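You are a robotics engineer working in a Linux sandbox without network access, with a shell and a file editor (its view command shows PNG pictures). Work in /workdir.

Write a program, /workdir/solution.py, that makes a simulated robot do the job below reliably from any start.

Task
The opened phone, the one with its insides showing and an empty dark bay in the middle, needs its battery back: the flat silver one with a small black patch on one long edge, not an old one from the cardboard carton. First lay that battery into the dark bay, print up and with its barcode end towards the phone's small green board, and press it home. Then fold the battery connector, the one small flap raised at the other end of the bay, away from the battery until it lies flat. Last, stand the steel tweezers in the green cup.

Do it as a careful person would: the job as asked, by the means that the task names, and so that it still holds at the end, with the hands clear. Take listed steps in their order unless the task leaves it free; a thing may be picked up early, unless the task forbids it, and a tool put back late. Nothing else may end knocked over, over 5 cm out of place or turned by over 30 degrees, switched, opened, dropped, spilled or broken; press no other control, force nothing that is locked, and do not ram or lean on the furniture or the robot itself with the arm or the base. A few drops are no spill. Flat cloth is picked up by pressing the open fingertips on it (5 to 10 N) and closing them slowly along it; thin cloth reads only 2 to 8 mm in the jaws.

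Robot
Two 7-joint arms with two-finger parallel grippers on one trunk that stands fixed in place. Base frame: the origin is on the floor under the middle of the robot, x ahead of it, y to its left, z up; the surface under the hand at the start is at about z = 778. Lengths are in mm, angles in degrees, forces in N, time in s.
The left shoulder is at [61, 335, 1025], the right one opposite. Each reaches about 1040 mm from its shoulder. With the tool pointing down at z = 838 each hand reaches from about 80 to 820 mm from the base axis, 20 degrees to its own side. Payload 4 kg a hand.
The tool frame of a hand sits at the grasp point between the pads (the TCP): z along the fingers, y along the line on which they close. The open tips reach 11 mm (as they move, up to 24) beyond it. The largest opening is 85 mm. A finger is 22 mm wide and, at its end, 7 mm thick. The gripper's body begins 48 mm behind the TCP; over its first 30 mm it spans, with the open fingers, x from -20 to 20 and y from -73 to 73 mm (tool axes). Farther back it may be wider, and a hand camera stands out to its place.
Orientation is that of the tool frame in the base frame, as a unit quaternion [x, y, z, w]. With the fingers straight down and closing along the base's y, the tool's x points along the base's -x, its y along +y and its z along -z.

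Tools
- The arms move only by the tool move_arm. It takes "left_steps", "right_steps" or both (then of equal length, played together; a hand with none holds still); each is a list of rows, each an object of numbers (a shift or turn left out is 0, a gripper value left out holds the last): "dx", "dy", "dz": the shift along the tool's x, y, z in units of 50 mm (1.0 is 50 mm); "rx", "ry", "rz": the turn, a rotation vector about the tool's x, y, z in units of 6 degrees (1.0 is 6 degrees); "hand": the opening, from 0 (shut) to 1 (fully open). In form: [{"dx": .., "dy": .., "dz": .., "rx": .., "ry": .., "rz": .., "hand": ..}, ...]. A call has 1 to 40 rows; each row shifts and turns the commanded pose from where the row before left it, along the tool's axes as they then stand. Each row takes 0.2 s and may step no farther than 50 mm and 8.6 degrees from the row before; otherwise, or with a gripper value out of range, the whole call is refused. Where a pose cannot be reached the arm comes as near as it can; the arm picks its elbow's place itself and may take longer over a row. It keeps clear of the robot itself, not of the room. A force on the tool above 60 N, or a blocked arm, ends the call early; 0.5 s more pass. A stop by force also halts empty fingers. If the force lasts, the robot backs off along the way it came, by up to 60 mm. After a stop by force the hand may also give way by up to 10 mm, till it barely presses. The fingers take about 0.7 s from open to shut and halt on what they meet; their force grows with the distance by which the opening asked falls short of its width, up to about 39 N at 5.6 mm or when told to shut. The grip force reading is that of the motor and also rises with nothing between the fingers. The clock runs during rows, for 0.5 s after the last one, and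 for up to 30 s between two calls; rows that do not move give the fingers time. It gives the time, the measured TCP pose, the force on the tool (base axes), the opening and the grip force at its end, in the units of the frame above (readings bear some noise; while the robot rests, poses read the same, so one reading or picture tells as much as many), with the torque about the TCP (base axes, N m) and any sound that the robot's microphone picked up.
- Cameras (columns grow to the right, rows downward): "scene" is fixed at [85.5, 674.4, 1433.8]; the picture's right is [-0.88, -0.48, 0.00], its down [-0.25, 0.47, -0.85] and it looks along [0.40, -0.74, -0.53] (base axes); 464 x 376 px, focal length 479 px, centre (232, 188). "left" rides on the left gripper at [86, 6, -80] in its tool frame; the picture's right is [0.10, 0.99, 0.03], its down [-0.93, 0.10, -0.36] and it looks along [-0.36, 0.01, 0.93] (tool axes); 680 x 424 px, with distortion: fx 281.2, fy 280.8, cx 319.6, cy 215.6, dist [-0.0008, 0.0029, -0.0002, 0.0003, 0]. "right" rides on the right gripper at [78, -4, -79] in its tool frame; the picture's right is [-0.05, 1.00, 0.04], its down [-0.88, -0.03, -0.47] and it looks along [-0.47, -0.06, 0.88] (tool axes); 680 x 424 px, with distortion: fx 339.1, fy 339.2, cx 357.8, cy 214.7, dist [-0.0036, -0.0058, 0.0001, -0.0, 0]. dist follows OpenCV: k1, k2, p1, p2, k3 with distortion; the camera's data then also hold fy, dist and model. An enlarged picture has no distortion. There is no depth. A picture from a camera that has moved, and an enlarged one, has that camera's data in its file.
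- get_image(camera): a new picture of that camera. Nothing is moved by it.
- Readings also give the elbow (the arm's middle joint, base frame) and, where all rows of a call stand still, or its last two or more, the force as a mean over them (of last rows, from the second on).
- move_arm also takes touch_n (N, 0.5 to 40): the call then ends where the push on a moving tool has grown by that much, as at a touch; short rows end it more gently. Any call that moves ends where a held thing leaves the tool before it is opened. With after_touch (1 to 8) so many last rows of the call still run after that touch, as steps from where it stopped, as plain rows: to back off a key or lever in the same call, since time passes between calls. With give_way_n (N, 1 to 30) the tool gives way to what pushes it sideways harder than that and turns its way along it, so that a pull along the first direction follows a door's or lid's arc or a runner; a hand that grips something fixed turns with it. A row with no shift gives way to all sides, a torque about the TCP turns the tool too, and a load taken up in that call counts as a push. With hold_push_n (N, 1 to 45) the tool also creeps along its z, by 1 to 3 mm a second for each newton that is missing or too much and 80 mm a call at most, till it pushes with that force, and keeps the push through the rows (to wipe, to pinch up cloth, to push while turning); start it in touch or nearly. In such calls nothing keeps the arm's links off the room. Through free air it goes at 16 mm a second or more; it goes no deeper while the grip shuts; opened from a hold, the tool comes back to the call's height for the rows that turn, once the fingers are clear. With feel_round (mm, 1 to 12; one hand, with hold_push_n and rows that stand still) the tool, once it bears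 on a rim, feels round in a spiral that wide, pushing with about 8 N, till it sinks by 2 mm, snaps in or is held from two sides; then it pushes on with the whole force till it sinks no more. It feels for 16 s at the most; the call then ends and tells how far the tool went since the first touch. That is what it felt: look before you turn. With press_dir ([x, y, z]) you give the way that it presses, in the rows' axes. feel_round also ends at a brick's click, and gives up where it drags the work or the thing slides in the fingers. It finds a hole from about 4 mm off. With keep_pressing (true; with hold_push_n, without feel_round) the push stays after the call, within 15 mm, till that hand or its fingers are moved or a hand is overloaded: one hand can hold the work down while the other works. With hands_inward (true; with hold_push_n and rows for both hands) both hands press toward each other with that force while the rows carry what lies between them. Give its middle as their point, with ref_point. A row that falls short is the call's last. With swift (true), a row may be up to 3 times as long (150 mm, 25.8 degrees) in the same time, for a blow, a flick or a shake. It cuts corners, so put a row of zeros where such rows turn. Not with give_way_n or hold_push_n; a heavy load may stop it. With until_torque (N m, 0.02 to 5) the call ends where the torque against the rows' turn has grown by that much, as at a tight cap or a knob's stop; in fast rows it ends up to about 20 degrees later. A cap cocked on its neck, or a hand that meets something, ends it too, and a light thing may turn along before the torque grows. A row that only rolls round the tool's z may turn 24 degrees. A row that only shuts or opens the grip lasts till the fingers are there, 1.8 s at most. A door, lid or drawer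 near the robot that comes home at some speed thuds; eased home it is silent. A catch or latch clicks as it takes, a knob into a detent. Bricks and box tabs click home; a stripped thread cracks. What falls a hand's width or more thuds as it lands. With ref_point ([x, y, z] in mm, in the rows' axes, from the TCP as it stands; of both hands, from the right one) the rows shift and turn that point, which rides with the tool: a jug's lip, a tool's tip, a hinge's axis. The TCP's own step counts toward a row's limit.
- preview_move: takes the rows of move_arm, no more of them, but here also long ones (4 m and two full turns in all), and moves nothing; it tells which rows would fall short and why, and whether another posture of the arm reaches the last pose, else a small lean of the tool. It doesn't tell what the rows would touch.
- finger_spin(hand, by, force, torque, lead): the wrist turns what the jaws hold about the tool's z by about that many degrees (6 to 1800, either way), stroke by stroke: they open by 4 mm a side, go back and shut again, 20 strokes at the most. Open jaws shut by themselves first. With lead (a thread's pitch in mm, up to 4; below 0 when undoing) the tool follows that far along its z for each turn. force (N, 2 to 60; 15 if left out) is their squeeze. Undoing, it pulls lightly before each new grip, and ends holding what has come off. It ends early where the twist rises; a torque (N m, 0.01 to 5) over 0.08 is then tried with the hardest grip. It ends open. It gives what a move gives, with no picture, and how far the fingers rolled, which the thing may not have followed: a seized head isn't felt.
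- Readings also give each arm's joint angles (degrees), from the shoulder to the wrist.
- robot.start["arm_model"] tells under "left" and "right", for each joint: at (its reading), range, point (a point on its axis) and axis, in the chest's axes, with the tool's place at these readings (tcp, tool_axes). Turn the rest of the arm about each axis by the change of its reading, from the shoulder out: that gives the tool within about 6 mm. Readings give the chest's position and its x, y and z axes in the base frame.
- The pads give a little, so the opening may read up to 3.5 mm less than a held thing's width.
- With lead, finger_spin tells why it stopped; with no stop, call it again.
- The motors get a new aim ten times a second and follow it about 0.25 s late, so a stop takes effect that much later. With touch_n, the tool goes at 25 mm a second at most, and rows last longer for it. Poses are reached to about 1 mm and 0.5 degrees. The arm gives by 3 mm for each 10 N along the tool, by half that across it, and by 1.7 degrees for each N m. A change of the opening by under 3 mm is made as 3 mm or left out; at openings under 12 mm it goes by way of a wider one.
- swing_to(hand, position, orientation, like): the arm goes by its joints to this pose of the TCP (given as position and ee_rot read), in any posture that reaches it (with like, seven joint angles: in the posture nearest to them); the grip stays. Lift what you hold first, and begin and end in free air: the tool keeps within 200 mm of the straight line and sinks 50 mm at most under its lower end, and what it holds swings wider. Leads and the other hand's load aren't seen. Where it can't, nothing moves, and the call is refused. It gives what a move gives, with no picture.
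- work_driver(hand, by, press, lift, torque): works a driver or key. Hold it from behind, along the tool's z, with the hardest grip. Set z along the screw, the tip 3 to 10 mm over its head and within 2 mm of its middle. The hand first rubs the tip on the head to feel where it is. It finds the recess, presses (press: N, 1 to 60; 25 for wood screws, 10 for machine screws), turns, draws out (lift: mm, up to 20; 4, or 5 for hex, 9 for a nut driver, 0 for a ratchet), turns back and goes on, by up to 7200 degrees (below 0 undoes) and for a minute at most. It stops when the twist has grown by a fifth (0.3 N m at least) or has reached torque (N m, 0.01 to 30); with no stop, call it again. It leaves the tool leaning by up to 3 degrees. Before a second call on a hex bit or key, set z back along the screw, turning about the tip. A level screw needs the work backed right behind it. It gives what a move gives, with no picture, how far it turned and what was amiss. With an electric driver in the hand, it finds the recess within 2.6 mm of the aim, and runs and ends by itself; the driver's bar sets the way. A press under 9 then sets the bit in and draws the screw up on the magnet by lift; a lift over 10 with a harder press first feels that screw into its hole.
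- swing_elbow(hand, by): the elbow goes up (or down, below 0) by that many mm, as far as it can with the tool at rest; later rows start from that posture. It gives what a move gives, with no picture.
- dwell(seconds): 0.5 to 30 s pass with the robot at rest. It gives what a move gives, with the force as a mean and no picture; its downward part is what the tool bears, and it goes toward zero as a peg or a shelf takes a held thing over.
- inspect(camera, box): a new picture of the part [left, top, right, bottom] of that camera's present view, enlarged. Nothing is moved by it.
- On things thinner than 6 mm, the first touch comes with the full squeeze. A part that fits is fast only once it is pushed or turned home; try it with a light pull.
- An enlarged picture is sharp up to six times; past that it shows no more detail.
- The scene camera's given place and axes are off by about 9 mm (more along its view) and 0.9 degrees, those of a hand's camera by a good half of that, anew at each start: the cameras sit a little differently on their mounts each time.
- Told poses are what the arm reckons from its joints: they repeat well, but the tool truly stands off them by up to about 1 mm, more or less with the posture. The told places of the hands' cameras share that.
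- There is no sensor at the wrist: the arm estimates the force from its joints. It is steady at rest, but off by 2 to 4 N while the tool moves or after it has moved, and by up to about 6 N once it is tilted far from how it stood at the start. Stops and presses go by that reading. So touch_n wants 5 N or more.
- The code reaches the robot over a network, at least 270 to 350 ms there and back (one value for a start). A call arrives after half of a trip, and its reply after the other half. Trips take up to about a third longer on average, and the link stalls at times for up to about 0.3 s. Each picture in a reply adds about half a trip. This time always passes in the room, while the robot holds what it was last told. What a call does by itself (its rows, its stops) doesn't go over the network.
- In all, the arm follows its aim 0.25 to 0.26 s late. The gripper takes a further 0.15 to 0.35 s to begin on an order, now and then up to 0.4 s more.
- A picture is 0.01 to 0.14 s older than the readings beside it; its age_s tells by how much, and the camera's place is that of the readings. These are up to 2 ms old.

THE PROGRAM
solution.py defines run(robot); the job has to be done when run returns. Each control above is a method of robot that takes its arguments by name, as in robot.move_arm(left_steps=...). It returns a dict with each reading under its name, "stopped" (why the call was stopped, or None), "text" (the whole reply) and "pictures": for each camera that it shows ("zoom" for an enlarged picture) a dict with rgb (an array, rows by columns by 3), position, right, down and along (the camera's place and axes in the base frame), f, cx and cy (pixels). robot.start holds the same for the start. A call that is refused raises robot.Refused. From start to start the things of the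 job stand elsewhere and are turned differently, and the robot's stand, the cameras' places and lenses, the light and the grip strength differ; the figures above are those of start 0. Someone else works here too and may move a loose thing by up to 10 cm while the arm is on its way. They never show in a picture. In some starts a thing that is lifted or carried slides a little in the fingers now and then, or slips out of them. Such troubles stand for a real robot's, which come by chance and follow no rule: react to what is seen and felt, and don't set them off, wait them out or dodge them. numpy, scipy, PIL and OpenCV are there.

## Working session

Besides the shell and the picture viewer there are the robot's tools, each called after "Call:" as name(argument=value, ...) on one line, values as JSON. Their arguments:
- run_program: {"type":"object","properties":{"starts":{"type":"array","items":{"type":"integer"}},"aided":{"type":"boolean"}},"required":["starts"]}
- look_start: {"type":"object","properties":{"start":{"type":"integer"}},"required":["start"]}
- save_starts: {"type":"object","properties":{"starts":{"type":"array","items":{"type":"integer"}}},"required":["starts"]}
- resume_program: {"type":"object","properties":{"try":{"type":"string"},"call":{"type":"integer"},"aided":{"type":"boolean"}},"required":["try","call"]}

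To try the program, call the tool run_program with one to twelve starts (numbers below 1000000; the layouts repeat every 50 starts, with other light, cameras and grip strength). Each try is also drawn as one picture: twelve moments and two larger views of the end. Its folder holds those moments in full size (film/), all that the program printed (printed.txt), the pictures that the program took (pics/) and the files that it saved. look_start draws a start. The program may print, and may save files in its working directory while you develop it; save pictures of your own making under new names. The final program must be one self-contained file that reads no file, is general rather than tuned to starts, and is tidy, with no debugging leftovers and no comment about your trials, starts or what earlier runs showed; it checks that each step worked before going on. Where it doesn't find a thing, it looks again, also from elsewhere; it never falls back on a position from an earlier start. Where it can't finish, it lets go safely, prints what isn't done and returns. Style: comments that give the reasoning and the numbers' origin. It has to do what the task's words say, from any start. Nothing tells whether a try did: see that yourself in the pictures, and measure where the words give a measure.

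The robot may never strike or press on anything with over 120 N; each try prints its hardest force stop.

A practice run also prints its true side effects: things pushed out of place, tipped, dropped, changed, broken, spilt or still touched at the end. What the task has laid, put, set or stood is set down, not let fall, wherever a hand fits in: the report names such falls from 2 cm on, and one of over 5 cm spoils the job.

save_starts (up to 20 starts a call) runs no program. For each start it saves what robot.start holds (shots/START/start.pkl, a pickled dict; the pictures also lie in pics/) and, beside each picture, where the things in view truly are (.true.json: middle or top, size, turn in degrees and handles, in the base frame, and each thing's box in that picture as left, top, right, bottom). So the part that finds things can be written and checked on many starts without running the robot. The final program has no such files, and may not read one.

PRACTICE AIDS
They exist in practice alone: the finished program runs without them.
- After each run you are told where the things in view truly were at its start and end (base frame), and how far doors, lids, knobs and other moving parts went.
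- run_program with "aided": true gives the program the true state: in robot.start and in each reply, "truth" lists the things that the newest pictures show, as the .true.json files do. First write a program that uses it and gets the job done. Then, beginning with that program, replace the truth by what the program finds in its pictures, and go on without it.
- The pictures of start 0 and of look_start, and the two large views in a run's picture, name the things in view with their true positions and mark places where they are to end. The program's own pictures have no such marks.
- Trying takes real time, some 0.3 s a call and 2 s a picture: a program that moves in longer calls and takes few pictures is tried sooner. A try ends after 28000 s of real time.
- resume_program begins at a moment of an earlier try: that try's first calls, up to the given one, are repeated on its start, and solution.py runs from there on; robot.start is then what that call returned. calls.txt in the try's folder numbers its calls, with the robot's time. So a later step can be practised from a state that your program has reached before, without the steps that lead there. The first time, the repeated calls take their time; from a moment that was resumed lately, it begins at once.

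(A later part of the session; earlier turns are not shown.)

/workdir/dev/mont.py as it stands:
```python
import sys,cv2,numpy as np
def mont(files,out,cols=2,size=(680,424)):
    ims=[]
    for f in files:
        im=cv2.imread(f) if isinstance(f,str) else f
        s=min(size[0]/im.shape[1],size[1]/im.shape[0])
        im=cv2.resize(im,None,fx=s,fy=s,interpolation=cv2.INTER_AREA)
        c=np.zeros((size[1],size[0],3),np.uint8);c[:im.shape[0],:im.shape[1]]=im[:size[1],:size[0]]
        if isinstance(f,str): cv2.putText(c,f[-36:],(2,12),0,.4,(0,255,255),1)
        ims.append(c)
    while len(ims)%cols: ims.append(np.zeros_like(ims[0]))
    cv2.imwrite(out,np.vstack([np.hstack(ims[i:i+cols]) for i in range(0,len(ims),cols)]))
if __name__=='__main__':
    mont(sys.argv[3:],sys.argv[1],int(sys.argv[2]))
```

```bash
cd /workdir && cat dev/p2.py
```

```text
class Job:
    def __init__(self, robot):
        self.robot = robot
        self.hand = Hand(robot, "right")
        self.phone = None
        self.rim_z = BENCH_Z + MAT_THICK + RIM_HEIGHT
        self.taken_at = None

    @property
    def mat_z(self):
        return self.rim_z - RIM_HEIGHT

    @property
    def bench_z(self):
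        return self.mat_z - MAT_THICK

    def risen(self, height):
        aim = self.hand.aim
        return aim.moved(UP * max(0.0, self.mat_z + height - aim.place[2]))

    def go(self, *goals, **options):
        if not self.hand.move(*goals, **options):
            raise Setback("a move was cut short: " + (self.hand.stopped or "out of reach"))

    def surveys(self):
        for x, y, heading in ((440, 30, 180), (430, 30, 90), (560, -80, 180), (420, 130, 180), (400, -60, 0)):
            self.go(self.risen(170), pointing_down([x, y, self.mat_z + 250], heading))
            self.hand.grip(MAX_GAP)
            yield self.hand.look(), np.array([x, y, 0.0])

    def let_go(self):
        hand = self.hand
        if self.taken_at is not None and hand.gap > 1.5 and hand.squeeze > 6:
            above = Frame([*self.taken_at.place[:2], max(hand.aim.place[2], self.taken_at.place[2] + 18)], self.taken_at.axes)
            if hand.move(Frame([*hand.aim.place[:2], above.place[2]], hand.aim.axes), above, pace=20):
                hand.move(self.taken_at, pace=3, touch_n=6)
        if self.taken_at is not None:
            hand.grip(min(hand.gap + 8, MAX_GAP))
        self.taken_at = None
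        hand.move(self.risen(80), pace=15)

    # ---- the phone

    def search_phone(self):
        for view, below in self.surveys():
            for _, guess in match_sketch(view, PHONE_SKETCH, below + UP * self.rim_z, 280, lightness=0.0):
                close = self.hand.look(guess(corners(68, 58)))
                phone = fit_phone(close, guess, doubt=25, least=11)
                if phone is not None:
                    self.phone = phone if green_end_ahead(close, phone) else Frame.level(phone.place, phone.yaw + 180)
                    return
        raise Setback("the opened phone was not found")

    def calibrate(self, attempt):
        hand = self.hand
        self.search_phone()
        sights = []
        inward = -np.sign(self.phone.place[1])
        for aside, height, heading in ((70, 150, 180), (0, 80, 180), (0, 80, 0), (80, 80, 90), (0, 50, 90)):
            self.go(pointing_down(self.phone.place + [0, aside * inward, height], heading + 10 * attempt))
            view = hand.look(self.phone(corners(62, 60)))
            found = find_bosses(view, self.phone, doubt=26)
            if found is not None and len(found[0]) >= 11:
                sights.append((view, *found))
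        fit = fit_mount(sights, self.phone) if len(sights) >= 4 else None
        if fit is None:
            raise Setback("the hand's camera could not be calibrated on the phone")
        hand.mount_error, self.phone = fit
        self.go(self.phone * pointing_down([0, 0, tip_reach(66) + 16], 180), gap=66)
        self.check_phone()
        if not hand.touch(32):
            raise Setback("the phone's rim was not felt")
        self.check_phone()
        self.rim_z = hand.pose.place[2] - tip_reach(hand.gap)
        error = self.rim_z - self.phone.place[2]
        hand.mount_error[:3] -= error * hand.mount.axes[2]
        self.phone = self.phone.moved(UP * error)

    def check_phone(self):
        view = self.hand.look(self.phone(corners(52, 42)))
        phone = fit_phone(view, self.phone, doubt=6.5, least=5)
        if phone is None or length(phone.place - self.phone.place) > 5:
            raise Setback("the phone is no longer where it was")
        self.phone = phone
        return view

    def over_phone(self):
        for searched in (False, True):
            self.go(self.risen(65), self.phone * pointing_down([0, 0, 60], 270), gap=MAX_GAP)
            try:
                return self.check_phone()
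            except Setback:
                if searched:
                    raise
            self.search_phone()
            self.phone.place[2] = self.rim_z

    # ---- the battery

    def locate_battery(self):
        for view, below in self.surveys():
            for _, guess in match_sketch(view, BATTERY_SKETCH, below + UP * self.rim_z, 260, lightness=1.0):
                battery = fit_battery(self.hand.look(guess(corners(52, 44))), guess)
                if battery is not None:
                    return battery
        raise Setback("the new battery was not found")

    def see_battery(self, guess):
        battery = fit_battery(self.hand.look(guess(corners(46, 39))), guess)
        if battery is None:
            raise Setback("the battery is no longer where it was")
        return battery

    def seat_misses(self, battery):
        return self.phone.local(battery(corners(*BATTERY_HALF))) - corners(*BATTERY_HALF) - SEAT

    def feel_battery(self):
        if abs(self.hand.gap - BATTERY_GAP) > 2.0 or self.hand.squeeze < 6:
            raise Setback("the battery is not in the fingers")

    def pick_battery(self, battery, along):
        hand = self.hand
        opening = 68.0
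        for height in (45, 9):
            self.go(battery * pointing_down([along, 0, tip_reach(opening) + height], 180), gap=opening)
            battery = self.see_battery(battery)
        above = battery * pointing_down([along, 0, tip_reach(opening) + 2], 180)
        self.go(above, pace=5)
        hand.settle(above, within=0.7)
        hand.touch(14)
        depth = tip_reach(hand.gap) - battery.local(hand.pose.place)[2]
        if depth < 2.5:
            raise Setback("the fingers do not get down beside the battery")
        self.go(hand.aim * Frame([0, 0, -0.6 - max(0.0, depth - BATTERY_THICK - 0.5)]), pace=3)
        self.taken_at = hand.aim
        hand.grip(BATTERY_GAP - 2.8)
        self.feel_battery()
        held = hand.pose.inverse() * battery
        held.place[1] = 0.0
        self.go(hand.aim.moved(UP * max(self.mat_z + BATTERY_THICK + 18 - battery.place[2], 10.0)), pace=6)
        return held

    def place_battery(self, held):
        hand = self.hand

        def over_bay(ahead, clear):
            tool = self.phone * Frame([SEAT[0] + ahead, 0, BATTERY_THICK + clear]) * held.inverse()
            lowest = tool(corners(9, 38) + UP * tip_reach(BATTERY_GAP))[:, 2].min() - self.phone.place[2]
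            return tool.moved(UP * max(0.0, clear - lowest))

        goal = over_bay(48, 12)
        self.go(Frame(hand.aim.place, goal.axes), goal, pace=15)
        self.check_phone()
        for round_ in range(7):
            self.feel_battery()
            battery = self.see_battery(hand.pose * held)
            held = hand.pose.inverse() * battery
            if abs(self.seat_misses(battery)[:, :2]).max() < 0.25 + 0.05 * round_:
                break
            if not round_:
                self.go(over_bay(4, 10), over_bay(4, 1.8), over_bay(0, 1.2), pace=4)
            hand.settle(over_bay(0, 0.8), within=0.21)
        hand.grip(68.0)
        self.taken_at = None

    def push_battery(self, misses):
        places = corners(*BATTERY_HALF)
        overhang = (misses * np.sign(places))[:, :2]
        corner, axis = np.unravel_index(overhang.argmax(), overhang.shape)
        outward = np.eye(3)[axis] * np.sign(places[corner, axis])
        spot = places[corner] * 0.7 if np.ptp(misses[:, axis]) > 1.5 and (axis or outward[0] > 0) else np.zeros(3)
        spot[axis] = places[corner, axis]
        home = SEAT + spot + outward * 6.5 + UP * (tip_reach(0) - 0.2)
        start, end = (self.phone * pointing_down(home + outward * out, 180 if axis else 270)
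                      for out in (overhang.max() + 4, 0))
        self.go(start.moved(UP * 35), start.moved(UP * 8), gap=0.0, pace=10)
        self.go(start, pace=2, touch_n=6)
        self.hand.settle(start, within=0.5)
        self.hand.move(self.hand.aim.moved(end.place - start.place), pace=1.0, touch_n=6)
        self.go(self.risen(65))

    def lay_battery(self, attempt):
        battery = self.locate_battery()
        if length(battery.place - self.phone(SEAT)) > 25 or abs(wrap(battery.yaw - self.phone.yaw)) > 8:
            if attempt and length(battery.place - self.phone.place) > 85:
                self.over_phone()
            self.place_battery(self.pick_battery(battery, along=(0, 0, 14, -14)[attempt % 4]))
        for _ in range(6):
            view = self.over_phone()
            guess = match_sketch(view, BATTERY_SKETCH, self.phone(SEAT), 75, lightness=1.0)[0][1]
            battery = fit_battery(view, guess)
            if battery is None or abs(self.seat_misses(battery)).max() > 30:
                break
            misses = self.seat_misses(battery)
            if abs(misses).max() < 1.2:
                return
            self.push_battery(misses)
        raise Setback("the battery does not lie in the bay")

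    def press(self, forces, sound):
        for force in forces:
            self.hand.touch(8 + force, force)
            if sound in self.hand.heard:
                break
        return self.hand.pose.place[2] - tip_reach(0) - self.phone.place[2]

    def press_battery(self, attempt):
        if attempt:
            self.over_phone()
        above = self.phone * pointing_down(SEAT + UP * (tip_reach(0) + 5), 270)
        self.go(above, gap=0.0, pace=5)
        self.hand.touch(14)
        self.press((16, 24, 32, 40), "snap")
        self.go(above.moved(UP * 10))
        battery = fit_battery(self.over_phone(), self.phone * Frame(SEAT))
        if battery is None or abs(self.seat_misses(battery)).max() > 1.2 or "snap" not in self.hand.heard:
            raise Setback("the battery has not snapped home")

    # ---- the connector

    def fold_connector(self, attempt):
        hand = self.hand
        if attempt:
            self.over_phone()
        start, end = (self.phone * pointing_down([x, FLAP_Y, tip_reach(0) + 3.8], 270) for x in (-27, -50))
        self.go(start.moved(UP * 12), gap=0.0, pace=8)
        self.go(start, pace=4)
        hand.settle(start, within=0.6)
        self.go(hand.aim.moved(end.place - start.place), pace=2)
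        hand.settle(end, within=0.6)
        height = self.press((6, 10, 14, 18 + 8 * attempt), "click")
        self.go(end.moved(UP * 15))
        if not flap_is_flat(self.over_phone(), self.phone) or height > 1.5 or "click" not in hand.heard:
            raise Setback("the connector has not clicked flat")

    # ---- the tweezers

    def locate_cup(self):
        for y, heading in ((-70, 180), (-200, 160), (50, 200)):
            axes = turn([0, -20, 0]) @ pointing_down(UP, heading).axes
            self.go(self.risen(170), Frame([600, y, self.mat_z + 270], axes))
            self.hand.grip(MAX_GAP)
            cup = find_cup(self.hand.look(), self.bench_z)
            if cup is not None:
                return cup
        raise Setback("the green cup was not found")

    def cup_from_afar(self):
        picture = self.robot.get_image(camera="scene")["pictures"]["scene"]
        return find_cup(View(picture, np.zeros(6)), self.bench_z)

    def see_tweezers(self, guess):
        view = self.hand.look(guess(corners(80, 20) + [TWEEZERS_LONG / 2, 0, 5]))
        score, tweezers = match_tweezers(view, guess, (15, 8), np.arange(-5, 5.1, 0.25), (1.5, 0.2))[0]
        return tweezers if score > 0.62 else None

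    def locate_tweezers(self):
        for view, below in self.surveys():
            for _, guess in match_tweezers(view, Frame(below + UP * self.mat_z), (250, 220), range(360), (4, 0.5)):
                tweezers = self.see_tweezers(guess)
                if tweezers is not None:
                    return tweezers
        raise Setback("the tweezers were not found")

    def feel_tweezers(self):
        if not 1.5 < self.hand.gap < 5.5:
            raise Setback("the tweezers are not in the fingers")

    def pick_tweezers(self, tweezers, along, aside):
        hand = self.hand
        for ahead, height in ((70, 100), (35, 50)):
            self.go(tweezers * pointing_down([ahead, 0, height], 180), gap=40.0)
            tweezers = self.see_tweezers(tweezers)
            if tweezers is None:
                raise Setback("the tweezers are no longer where they were")
        above = tweezers * pointing_down([along, aside, tip_reach(12) + 19], 180)
        self.go(above, gap=12.0, pace=4)
        hand.settle(above, within=0.8)
        hand.touch(30, pace=2.5)
        if hand.pose.place[2] - tip_reach(hand.gap) > tweezers.place[2] + 5:
            raise Setback("the fingers do not get down beside the tweezers")
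        self.go(hand.aim.moved(UP * 1.0))
        self.taken_at = hand.aim
        hand.grip(0.0)
        self.feel_tweezers()
        tips = hand.pose.local(tweezers([TWEEZERS_LONG, 0, 1.5])) * [1, 0, 1]
        self.go(hand.aim.moved(UP * 45), pace=12)
        return tips

    def holding_over(self, cup, tips, offset):
        site = Frame.level(cup, bearing(cup - SHOULDER))
        lean = np.interp(length((cup - SHOULDER)[:2]), (990, 1040), (72, 88))
        axes = site.axes @ turn([0, -lean, 0]) @ FINGERS_DOWN
        return Frame(site(offset) - axes @ tips, axes)

    def put_in_cup(self, cup, tips):
        hand = self.hand
        waiting = self.holding_over(cup, tips, [-120, 0, CUP_HEIGHT + 25])
        waiting.axes = turn(UP * 25) @ waiting.axes
        middle = np.array([hand.aim.place[0] + 110, hand.aim.place[1] + 60, self.mat_z + 120])
        self.go(Frame(middle, hand.aim.axes), pointing_down(middle, bearing(cup - SHOULDER)), waiting, pace=20)
        self.feel_tweezers()
        cup = find_cup(hand.look(), self.bench_z)
        if cup is None:
            raise Setback("the cup is no longer in sight")
        before = self.cup_from_afar()
        for _ in range(4):
            self.go(self.holding_over(cup, tips, [0, 0, CUP_HEIGHT + 20]), pace=20)
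            now = self.cup_from_afar()
            if before is None or now is None or length(now - before) < 6:
                break
            cup, before = cup + now - before, now
        self.feel_tweezers()
        hand.move(self.holding_over(cup, tips, [-9, 0, -12]), pace=4, touch_n=5)
        self.feel_tweezers()
        if hand.pose(tips)[2] > cup[2] + 30:
            self.go(self.holding_over(cup, tips, [0, 0, CUP_HEIGHT + 30]))
            raise Setback("the tweezers do not go down into the cup")
        hand.grip(45.0)
        self.taken_at = None
        self.go(hand.aim * Frame([15, 0, -70]), pace=15)
        return cup

    def tweezers_stand(self, cup):
        view = self.hand.look(cup_outline(cup - UP * 20, 1.6))
        cup = find_cup(view, self.bench_z)
        return cup is not None and not cup_is_empty(view, cup)

    def stand_tweezers(self, attempt):
        cup = self.locate_cup()
        if attempt and self.tweezers_stand(cup):
            return
        along, aside = ((22, 0), (22, 2.5), (22, -2.5), (12, 0), (35, 0))[attempt % 5]
        self.put_in_cup(cup, self.pick_tweezers(self.locate_tweezers(), along, aside))
        if not self.tweezers_stand(self.locate_cup()):
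            raise Setback("the tweezers are not in the cup")


def park_left_arm(robot):
    hand = Hand(robot, "left")
    hand.move(Frame([*hand.aim.place[:2], max(hand.aim.place[2], 1080)], hand.aim.axes),
              pointing_down([380, 450, 1150], 210))


def run(robot):
    park_left_arm(robot)
    job = Job(robot)
    steps = [("find the phone", job.calibrate, 4),
             ("lay the battery into the bay", job.lay_battery, 8),
             ("press the battery home", job.press_battery, 3),
             ("fold the connector flat", job.fold_connector, 3),
             ("stand the tweezers in the cup", job.stand_tweezers, 8)]
    for index, (_, step, tries) in enumerate(steps):
        for attempt in range(tries):
            try:
                step(attempt)
                break
            except (Setback, robot.Refused) as setback:
                reason = str(setback)
                job.let_go()
        else:
            job.hand.move(job.risen(200))
            print(f"Not done: {'; '.join(name for name, _, _ in steps[index:])} ({reason}).")
            return
```

View /workdir/start0/pics/000_right.png

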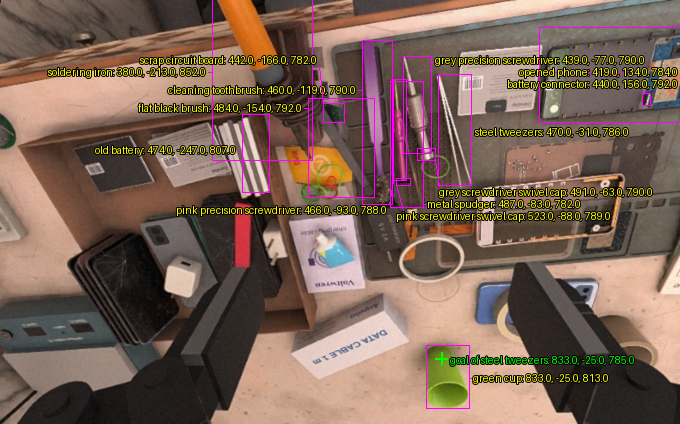

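```bash
cd /workdir && ls runs; cat dev/lg; cat dev/views.py; dev/lg 013_start1 150 | head -150
```

```text
002_start3
003_start0
004_start0
005_start0
005_start4
005_start8
006_start16
006_start4
007_start0
008_start16
009_start16
010_start16
011_start4
011_start5
011_start9
012_start4
012_start5
012_start9
013_start0
013_start1
013_start2
013_start3
013_start5
013_start6
014_start3
#!/bin/bash
sed 's/ j \[[^]]*\]//; s/ ([0-9.]*s)$//; s/np.float[0-9]*(\([-0-9.]\{1,4\}\)[0-9]*)/\1/g' /workdir/runs/$1/log.txt | cut -c1-${2:-210}
import sys,pickle,cv2
sys.path.insert(0,'/workdir/dev')
from mont import mont
# views.py cols run:n,n,n run:n ...
ims=[]
for a in sys.argv[2:]:
    r,ns=a.split(':')
    for n in ns.split(','):
        im=pickle.load(open(f'/workdir/runs/{r}/view{int(n):03d}.pkl','rb'))['pic']['rgb'][...,::-1].copy()
        cv2.putText(im,f'{r}:{n}',(2,14),0,.5,(0,255,255));ims.append(im)
c=int(sys.argv[1])
mont(ims,'/workdir/v/a.png',c,(680,424) if c<3 else (510,318) if c==3 else (400,250))
#2 l t4 [380.4, 450.3, 1150.4] F [0.5, 0.4, -0.1] g 85.30 0.10
== calibrate 0
#4 r t7 [440.0, 30.1, 1030.7] F [0.4, -2.3, -1.3] g 85.30 0.10
#5 r t8 [439.9, 30.0, 1030.9] F [0.5, -2.2, -1.3] g 85.30 0.00
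match_sketch view6 -> [(0.60, <484.50 93.00 786.60 y-90.00 t0.00>), (0.48, <461.85 100.26 786.60 y-110.00 t0.00>), (0.45, <505.13 95.21 786.60 y-70.00
fit_phone view7 <484.50 93.00 786.60 y-90.00 t0.00> -> <477.77 90.36 794.24 y-93.47 t0.00>
#8 r t13 [477.8, 19.9, 944.3] F [0.4, -1.8, -0.7] g 85.30 0.10
#10 r t15 [477.8, 90.5, 874.0] F [0.8, -1.8, -0.8] g 85.30 0.00
#12 r t22 [477.7, 91.1, 875.2] F [0.3, -1.7, -0.7] g 85.30 0.00
#14 r t26 [478.3, 10.6, 875.0] F [0.8, -0.7, -1.4] g 85.30 0.10
#16 r t28 [477.7, 90.6, 844.1] F [0.1, -3.0, 0.0] g 85.30 0.00
fit_mount <477.77 90.36 794.24 y-93.47 t0.00> -> (array([2.45, 6.4 , 1.09, 0.55, -0.38, -0.04]), <481.12 90.49 793.27 y-93.68 t0.00>)
#18 r t30 [480.6, 90.5, 827.0] F [1.5, -2.0, -0.9] g 66.40 0.10
fit_phone view19 <481.12 90.49 793.27 y-93.68 t0.00> -> <481.07 90.79 793.13 y-93.67 t0.00>
#20 r t35 [481.0, 90.5, 801.6] F [1.0, -2.7, 1.2] g 66.40 0.20 stopped in row 21 (right hand): TOUCH's li
fit_phone view21 <481.07 90.79 793.13 y-93.67 t0.00> -> <481.42 90.65 793.24 y-93.68 t0.00>
== lay_battery 0
#22 r t40 [439.7, 29.8, 1028.1] F [0.8, -0.9, -1.1] g 66.40 0.10
#23 r t42 [439.7, 30.0, 1028.2] F [0.8, -0.8, -1.1] g 85.30 0.00
match_sketch view24 -> [(0.86, <464.87 -18.92 783.57 y-80.00 t0.00>), (0.55, <452.55 -21.60 783.57 y95.00 t0.00>), (0.46, <619.80 173.14 783.57 y-20.0
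fit_battery view25 <464.87 -18.92 783.57 y-80.00 t0.00> -> <465.83 -19.86 783.28 y-81.37 t0.21>
== pick_battery <465.83 -19.86 783.28 y-81.37 t0.21> {'along': 0}
#26 r t48 [465.3, -19.1, 845.5] F [1.2, -1.9, 1.0] g 68.40 0.00
fit_battery view27 <465.83 -19.86 783.28 y-81.37 t0.21> -> <465.39 -19.70 782.55 y-81.28 t0.03>
#28 r t50 [464.7, -19.3, 808.7] F [1.1, -2.0, -1.0] g 68.40 0.00
fit_battery view29 <465.39 -19.70 782.55 y-81.28 t0.03> -> <465.24 -19.63 782.31 y-81.25 t0.05>
#30 r t52 [465.1, -19.8, 801.3] F [0.5, -2.3, 0.2] g 68.40 0.10
#31 r t54 [464.7, -19.3, 795.7] F [0.2, -2.3, 0.9] g 67.90 0.00 stopped in row 8 (right hand): TOUCH's lin
#32 r t55 [464.9, -19.3, 795.8] F [0.9, -1.9, 0.0] g 68.40 0.10
#33 r t57 [465.2, -19.1, 797.3] F [1.2, -1.3, 1.9] g 62.10 17.20
TRUTH phone battery [465.0, -20.0, 781.0] -> [464.0, -21.0, 797.0] -82.00 0
#34 r t59 [464.3, -19.8, 813.5] F [0.9, -0.8, -2.5] g 62.10 21.00
= pick_battery <-0.55 0.00 14.99 y179.85 t0.08>
== place_battery <-0.55 0.00 14.99 y179.85 t0.08>
TRUTH phone battery [464.0, -21.0, 797.0] -> [478.0, 43.0, 798.0] -94.00 0
#35 r t61 [478.3, 44.3, 814.6] F [0.9, -3.0, -0.4] g 62.10 21.00
fit_phone view36 <481.42 90.65 783.57 y-93.68 t0.00> -> <481.01 90.65 783.39 y-93.67 t0.00>
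fit_battery view37 <478.26 43.79 799.61 y-93.73 t0.10> -> <478.17 43.81 799.42 y-93.81 t0.29>
== seat_misses <478.17 43.81 799.42 y-93.81 t0.29>
= seat_misses [[47.84 0.26 14.34] [48. 0.26 14.48] [47.84 0.06 13.99] [47.99 0.06 14.13]]
TRUTH phone battery [478.0, 43.0, 798.0] -> [481.0, 91.0, 787.0] -94.00 0
#38 r t67 [480.9, 92.3, 803.8] F [0.3, -1.6, -1.3] g 62.10 21.10
#39 r t68 [480.9, 92.5, 803.4] F [0.5, -1.4, -1.3] g 62.10 21.30
#40 r t69 [481.7, 92.4, 803.2] F [-0.8, -1.4, -1.0] g 62.10 20.90
#41 r t70 [482.0, 92.3, 803.9] F [0.0, -0.9, -1.6] g 62.10 20.90
#42 r t72 [481.3, 92.1, 803.2] F [0.8, -1.6, -1.6] g 62.10 21.30
#43 r t73 [481.1, 92.1, 804.2] F [0.1, -1.2, -1.5] g 62.10 21.10
#44 r t74 [481.1, 92.1, 804.0] F [0.1, -1.1, -1.5] g 62.10 21.00
fit_battery view45 <480.92 91.49 788.83 y-93.74 t0.24> -> <481.11 91.74 788.74 y-93.78 t0.25>
== seat_misses <481.11 91.74 788.74 y-93.78 t0.25>
= seat_misses [[-0.15 0.1 3.35] [-0.04 0.1 3.41] [-0.15 -0.05 3.69] [-0.04 -0.05 3.75]]
TRUTH phone battery [481.0, 91.0, 788.0] -> [481.0, 91.0, 784.0] -94.00 0
#46 r t76 [481.2, 92.1, 804.1] F [0.1, -1.0, -1.0] g 68.40 0.10
#47 r t80 [481.1, 91.3, 842.2] F [0.9, -3.0, -0.7] g 85.30 0.10
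fit_phone view48 <481.01 90.65 783.39 y-93.67 t0.00> -> <481.23 90.71 783.89 y-93.54 t0.00>
match_sketch view48 -> [(0.64, <479.75 91.34 785.69 y-95.00 t0.00>), (0.48, <479.71 90.84 785.69 y85.00 t0.00>), (0.39, <487.54 80.88 785.69 y-60.00 t
fit_battery view48 <479.75 91.34 785.69 y-95.00 t0.00> -> <480.78 91.36 785.57 y-93.46 t0.10>
== seat_misses <480.78 91.36 785.57 y-93.46 t0.10>
= seat_misses [[0.42 -0.53 -0.15] [0.34 -0.53 -0.05] [0.42 -0.43 -0.2] [0.34 -0.43 -0.1]]
== seat_misses <480.78 91.36 785.57 y-93.46 t0.10>
= seat_misses [[0.42 -0.53 -0.15] [0.34 -0.53 -0.05] [0.42 -0.43 -0.2] [0.34 -0.43 -0.1]]
== press_battery 0
#49 r t83 [481.1, 92.5, 814.3] F [0.0, -2.2, 0.1] g 0.00 20.60
#50 r t85 [481.7, 92.3, 809.7] F [0.2, -2.5, 0.0] g 0.00 20.80 heard: snap stopped in row 8 (right hand): TOUCH's lin
== press (16, 24, 32, 40) snap
#51 r t88 [481.5, 92.5, 809.7] F [-0.4, -2.5, -0.1] g 0.00 21.70 stopped in row 8 (right hand): TOUCH's lin
= press 1.53
#52 r t89 [480.8, 91.9, 824.8] F [0.7, -1.7, -1.2] g 0.00 20.70
#53 r t90 [481.0, 91.0, 844.2] F [1.3, -1.4, -0.3] g 85.30 0.40
fit_phone view54 <481.23 90.71 783.89 y-93.54 t0.00> -> <481.42 90.68 783.87 y-93.53 t0.00>
fit_battery view54 <481.48 91.68 785.67 y-93.53 t0.00> -> <481.11 91.34 785.71 y-93.44 t0.11>
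== seat_misses <481.11 91.34 785.71 y-93.44 t0.11>
= seat_misses [[0.41 -0.41 -0.01] [0.3 -0.41 0.1] [0.41 -0.28 -0.03] [0.3 -0.28 0.09]]
== fold_connector 0
#55 r t93 [504.6, 116.6, 823.8] F [0.2, -2.2, -0.2] g 0.00 27.60
#56 r t95 [505.3, 116.8, 811.7] F [1.7, -1.2, 1.1] g 0.00 27.40
#57 r t98 [505.9, 139.1, 811.5] F [1.1, -2.6, -0.7] g 0.00 27.90
== press (6, 10, 14, 18) click
#58 r t100 [506.5, 139.5, 808.5] F [0.5, -0.9, 0.3] g 0.00 27.50 heard: click stopped in row 6 (right hand): TOUCH's lin
= press 0.35
#59 r t101 [505.8, 139.0, 827.5] F [-0.4, -1.5, -0.7] g 0.00 28.00
#60 r t103 [480.7, 90.5, 844.1] F [0.7, -1.8, -0.1] g 85.30 0.00
fit_phone view61 <481.42 90.68 783.87 y-93.53 t0.00> -> <481.55 90.71 783.95 y-93.55 t0.00>
flap_is_flat view61 <481.55 90.71 783.95 y-93.55 t0.00> -> True
== stand_tweezers 0
#62 r t106 [599.4, -70.5, 1047.9] F [0.4, -1.6, 0.3] g 85.30 0.00
#63 r t108 [599.3, -70.3, 1047.7] F [0.5, -1.7, 0.2] g 85.30 0.00
find_cup view64 -> [935.82 -34.69 774.97]
#65 r t110 [439.6, 30.0, 1028.2] F [1.2, -2.1, -1.0] g 85.30 0.00
#66 r t112 [440.0, 29.8, 1028.2] F [1.2, -2.2, -0.9] g 85.30 0.10
match_tweezers view67 <440.00 30.00 777.97 y0.00 t0.00> -> [(0.86, <451.08 -80.91 777.97 y15.00 t0.00>), (0.59, <415.35 -85.51 777.97 y13.00 t0.00>), 
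match_tweezers view68 <451.08 -80.91 777.97 y15.00 t0.00> -> [(0.92, <450.93 -80.33 777.97 y14.50 t0.00>)]
== pick_tweezers <450.93 -80.33 777.97 y14.50 t0.00> 22 0
#69 r t120 [518.4, -63.0, 877.3] F [0.3, -2.7, 0.6] g 40.30 0.10
match_tweezers view70 <450.93 -80.33 777.97 y14.50 t0.00> -> [(0.94, <448.98 -78.52 777.97 y13.00 t0.00>)]
#71 r t122 [483.0, -70.3, 828.0] F [1.4, -1.2, -1.7] g 40.90 0.10
match_tweezers view72 <448.98 -78.52 777.97 y13.00 t0.00> -> [(0.92, <448.84 -77.94 777.97 y12.75 t0.00>)]
#73 r t125 [471.1, -73.0, 821.2] F [1.1, -2.2, -1.3] g 11.60 0.00
#74 r t128 [470.0, -73.4, 802.9] F [1.6, -1.8, 0.6] g 11.60 0.00 stopped in row 10 (right hand): TOUCH's li
#75 r t129 [470.1, -72.4, 804.2] F [1.8, -1.7, -0.4] g 11.60 0.00
#76 r t130 [470.1, -72.5, 804.2] F [1.8, -1.7, -0.4] g 3.20 35.80
TRUTH steel tweezers [512.0, -62.0, 783.0] -> [512.0, -62.0, 828.0] 11.00 2
#77 r t132 [470.6, -73.1, 849.3] F [0.8, -0.9, -2.1] g 3.20 35.90
= pick_tweezers [-109.07 -0. 24.73]
== put_in_cup [935.82 -34.69 774.97] [-109.07 -0. 24.73]
TRUTH steel tweezers [512.0, -62.0, 828.0] -> [706.0, -54.0, 902.0] -153.00 43
#78 r t141 [724.5, -45.8, 945.6] F [-0.5, -1.2, 0.5] g 3.20 35.30
TRUTH steel tweezers [706.0, -54.0, 902.0] -> [837.0, -66.0, 933.0] -142.00 74
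#79 r t144 [831.9, -69.9, 980.8] F [-1.6, -1.8, 0.8] g 3.20 35.90
find_cup view80 -> None
SETBACK the cup is no longer in sight
== let_go
TRUTH steel tweezers [837.0, -66.0, 934.0] -> [512.0, -62.0, 960.0] 11.00 2
#81 r t152 [470.2, -73.0, 980.7] F [1.4, -2.5, -0.2] g 3.20 36.00
TRUTH steel tweezers [512.0, -62.0, 960.0] -> [512.0, -62.0, 840.0] 11.00 2
#82 r t160 [469.8, -72.6, 860.8] F [1.4, -1.5, 0.1] g 3.20 35.70
TRUTH steel tweezers [512.0, -62.0, 840.0] -> [512.0, -62.0, 783.0] 11.00 2
#83 r t166 [470.0, -72.0, 803.9] F [0.1, -1.9, 0.6] g 3.20 36.10 stopped in row 21 (right hand): TOUCH's li
#84 r t167 [470.0, -72.0, 803.9] F [0.6, -1.7, 0.2] g 11.30 0.00
#85 r t169 [470.2, -72.0, 858.3] F [0.9, -1.7, -1.6] g 11.30 0.00
== stand_tweezers 1
#86 r t172 [599.5, -69.1, 1048.5] F [0.7, -2.9, -0.3] g 11.30 0.00
#87 r t174 [599.5, -69.2, 1048.9] F [0.4, -3.0, -0.7] g 85.30 0.20
find_cup view88 -> [935.95 -34.24 774.97]
find_cup view89 -> [936.79 -33.79 774.97]
cup_is_empty view89 -> True
#90 r t177 [438.8, 31.6, 1027.7] F [1.4, -2.4, -0.8] g 85.30 0.00
#91 r t178 [439.3, 31.2, 1027.9] F [1.2, -2.5, -0.9] g 85.30 0.00
match_tweezers view92 <440.00 30.00 777.97 y0.00 t0.00> -> [(0.89, <454.66 -77.97 777.97 y13.00 t0.00>), (0.63, <413.13 -84.08 777.97 y12.00 t0.00>), 
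match_tweezers view93 <454.66 -77.97 777.97 y13.00 t0.00> -> [(0.93, <451.65 -78.25 777.97 y13.00 t0.00>)]
== pick_tweezers <451.65 -78.25 777.97 y13.00 t0.00> 22 2.50
#94 r t187 [519.5, -62.2, 878.0] F [0.9, -1.1, -0.6] g 40.00 0.00
match_tweezers view95 <451.65 -78.25 777.97 y13.00 t0.00> -> [(0.96, <448.16 -76.09 777.97 y11.25 t0.00>)]
#96 r t189 [481.4, -68.4, 828.4] F [1.5, -1.7, 0.6] g 40.00 0.10
match_tweezers view97 <448.16 -76.09 777.97 y11.25 t0.00> -> [(0.91, <449.59 -75.60 777.97 y11.25 t0.00>)]
#98 r t191 [470.2, -67.8, 822.1] F [1.8, -1.4, 0.1] g 11.90 0.10
#99 r t192 [470.2, -68.7, 821.1] F [1.3, -1.1, -0.6] g 11.90 0.00
#100 r t195 [470.8, -68.5, 803.0] F [0.8, -1.9, 1.5] g 11.90 0.00 stopped in row 10 (right hand): TOUCH's li
#101 r t196 [470.9, -68.5, 804.3] F [0.9, -2.3, -0.2] g 11.90 0.10
#102 r t198 [470.9, -68.5, 804.2] F [0.9, -2.3, 0.0] g 3.20 36.20
TRUTH steel tweezers [512.0, -59.0, 783.0] -> [511.0, -59.0, 829.0] 9.00 2
#103 r t200 [470.3, -68.4, 849.3] F [0.9, -1.9, -1.5] g 3.20 35.70
= pick_tweezers [-108.82 -0. 24.3]
== put_in_cup [935.95 -34.24 774.97] [-108.82 -0. 24.3]
TRUTH steel tweezers [511.0, -59.0, 829.0] -> [707.0, -51.0, 903.0] -153.00 43
#104 r t208 [723.9, -43.8, 945.9] F [-1.2, -2.7, 1.2] g 3.20 35.60
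TRUTH steel tweezers [707.0, -51.0, 903.0] -> [837.0, -66.0, 936.0] -143.00 74
#105 r t211 [831.6, -70.3, 982.5] F [-1.5, -0.7, -0.3] g 3.20 36.20
find_cup view106 -> None
SETBACK the cup is no longer in sight
```

```bash
cd /workdir && grep -h "find_cup\|cup_is_empty\|SETBACK" runs/013_start{0,1,3,6}/log.txt | cut -c1-90 | head -80; ls runs/013_start0/view*.pkl | tr '\n' ' ' | sed 's/runs.013_start0.view//g; s/.pkl//g'
```

```text
find_cup view64 -> [834.42 -25.4 778.74] (0.0s)
find_cup view80 -> None (0.0s)
SETBACK the cup is no longer in sight
find_cup view88 -> [835.01 -24.9 778.74] (0.0s)
find_cup view89 -> [834.19 -24.75 778.74] (0.0s)
cup_is_empty view89 -> True (0.0s)
find_cup view105 -> None (0.0s)
SETBACK the cup is no longer in sight
find_cup view113 -> [834.7 -24.46 778.74] (0.0s)
find_cup view114 -> [833.81 -24.35 778.74] (0.0s)
cup_is_empty view114 -> True (0.0s)
find_cup view131 -> None (0.0s)
SETBACK the cup is no longer in sight
find_cup view139 -> [835.01 -24.25 778.74] (0.0s)
find_cup view140 -> [834.57 -23.93 778.74] (0.0s)
cup_is_empty view140 -> True (0.0s)
find_cup view157 -> None (0.0s)
SETBACK the cup is no longer in sight
SETBACK a move was cut short: out of reach
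find_cup view167 -> [836. -23.81 778.74] (0.0s)
find_cup view168 -> [835.29 -23.64 778.74] (0.0s)
cup_is_empty view168 -> True (0.0s)
find_cup view185 -> None (0.0s)
SETBACK the cup is no longer in sight
find_cup view193 -> [836.27 -23.72 778.74] (0.0s)
find_cup view194 -> [835.57 -23.57 778.74] (0.0s)
cup_is_empty view194 -> True (0.0s)
SETBACK the tweezers were not found
find_cup view233 -> [835.66 -23.77 778.74] (0.0s)
find_cup view234 -> [835.11 -23.53 778.74] (0.0s)
cup_is_empty view234 -> True (0.0s)
SETBACK the tweezers were not found
find_cup view64 -> [935.82 -34.69 774.97] (0.0s)
find_cup view80 -> None (0.0s)
SETBACK the cup is no longer in sight
find_cup view88 -> [935.95 -34.24 774.97] (0.0s)
find_cup view89 -> [936.79 -33.79 774.97] (0.0s)
cup_is_empty view89 -> True (0.0s)
find_cup view106 -> None (0.0s)
SETBACK the cup is no longer in sight
find_cup view114 -> [935.22 -34.05 774.97] (0.0s)
find_cup view115 -> [936.39 -33.6 774.97] (0.0s)
cup_is_empty view115 -> True (0.0s)
find_cup view132 -> [938.65 -33.91 774.97] (0.0s)
find_cup view-1 -> [941.06 -23.5 774.97] (0.0s)
find_cup view-1 -> [941.38 -23.62 774.97] (0.0s)
find_cup view141 -> [934.75 -35.32 774.97] (0.0s)
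find_cup view142 -> [935.54 -34.71 774.97] (0.0s)
cup_is_empty view142 -> False (0.0s)
SETBACK the battery does not lie in the bay
SETBACK the battery does not lie in the bay
SETBACK a move was cut short: out of reach
SETBACK the battery does not lie in the bay
SETBACK a move was cut short: out of reach
SETBACK the battery does not lie in the bay
SETBACK a move was cut short: out of reach
SETBACK the battery does not lie in the bay
SETBACK the battery has not snapped home
find_cup view137 -> [785.54 -194.18 787.42] (0.0s)
find_cup view154 -> None (0.0s)
SETBACK the cup is no longer in sight
find_cup view162 -> [786.08 -194.08 787.42] (0.0s)
find_cup view163 -> [785.36 -192.46 787.42] (0.0s)
cup_is_empty view163 -> True (0.0s)
find_cup view181 -> None (0.0s)
SETBACK the cup is no longer in sight
find_cup view189 -> [785.66 -194.38 787.42] (0.0s)
find_cup view190 -> [784.99 -192.81 787.42] (0.0s)
cup_is_empty view190 -> True (0.0s)
find_cup view206 -> None (0.0s)
SETBACK the cup is no longer in sight
find_cup view214 -> [785.91 -194.38 787.42] (0.0s)
find_cup view215 -> [785.45 -192.86 787.42] (0.0s)
cup_is_empty view215 -> True (0.0s)
find_cup view232 -> None (0.0s)
SETBACK the cup is no longer in sight
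find_cup view240 -> [786.09 -194.47 787.42] (0.0s)
find_cup view241 -> [785.32 -192.93 787.42] (0.0s)
cup_is_empty view241 -> True (0.0s)
find_cup view259 -> [789.56 -192.11 787.42] (0.0s)
006 007 009 011 013 015 017 019 021 024 025 027 029 036 037 045 048 054 061 064 067 068 070 072 080 088 089 092 093 095 097 105 113 114 117 118 120 122 131 139 140 143 144 146 148 157 167 168 171 172 174 176 185 193 194 197 198 199 200 201 204 205 206 207 208 211 212 213 214 215 218 219 220 221 222 225 226 227 228 229 233 234 237 238 239 240 241 244 245 246 247 248 251 252 253 254 255 258 259 260 261 262 265 266 267 268 269 
```

```bash
cd /workdir && ls runs/012_start5/view*.pkl | tr '\n' ' ' | sed 's/runs.012_start5.view//g; s/.pkl//g'; echo; ls runs/012_start9/view*.pkl | tr '\n' ' ' | sed 's/runs.012_start9.view//g; s/.pkl//g'; python3 dev/views.py 3 013_start1:80,64,89 012_start5:96 012_start9:93 013_start0:197
```

```text
005 006 008 010 012 014 016 019 023 024 027 029 038 039 047 052 056 062 063 071 072 075 076 078 079 081 083 085 090 093 095 101 
005 006 008 010 012 014 016 019 023 024 026 028 036 037 044 048 054 055 063 064 067 068 070 071 073 075 077 082 085 087 093 Traceback (most recent call last):
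  File "/workdir/dev/views.py", line 9, in <module>
    im=pickle.load(open(f'/workdir/runs/{r}/view{int(n):03d}.pkl','rb'))['pic']['rgb'][...,::-1].copy()
                   ~~~~^^^^^^^^^^^^^^^^^^^^^^^^^^^^^^^^^^^^^^^^^^^^^^^^
FileNotFoundError: [Errno 2] No such file or directory: '/workdir/runs/012_start5/view096.pkl'
```

View /workdir/v/a.png

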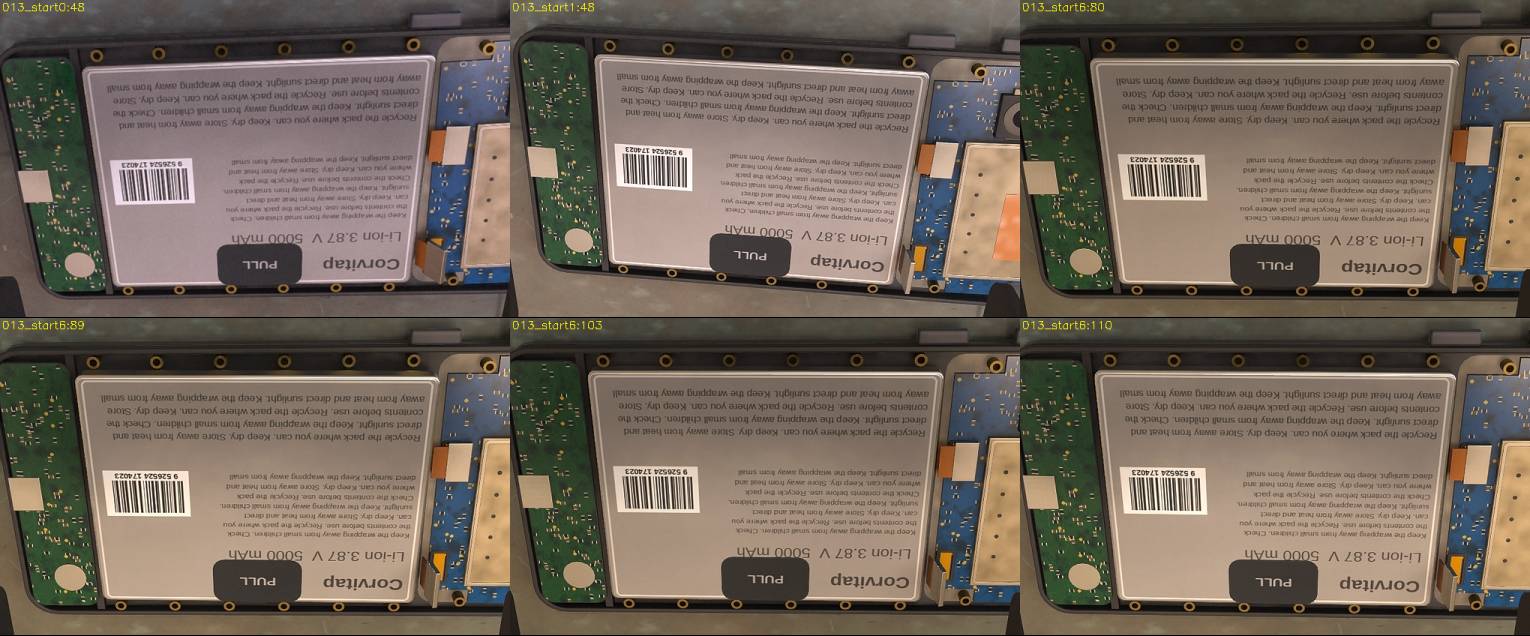

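```bash
cd /workdir && python3 dev/views.py 3 013_start1:80,132,142 012_start5:95,101 012_start9:93 013_start0:197,198,185
```

```text
(no output)
```

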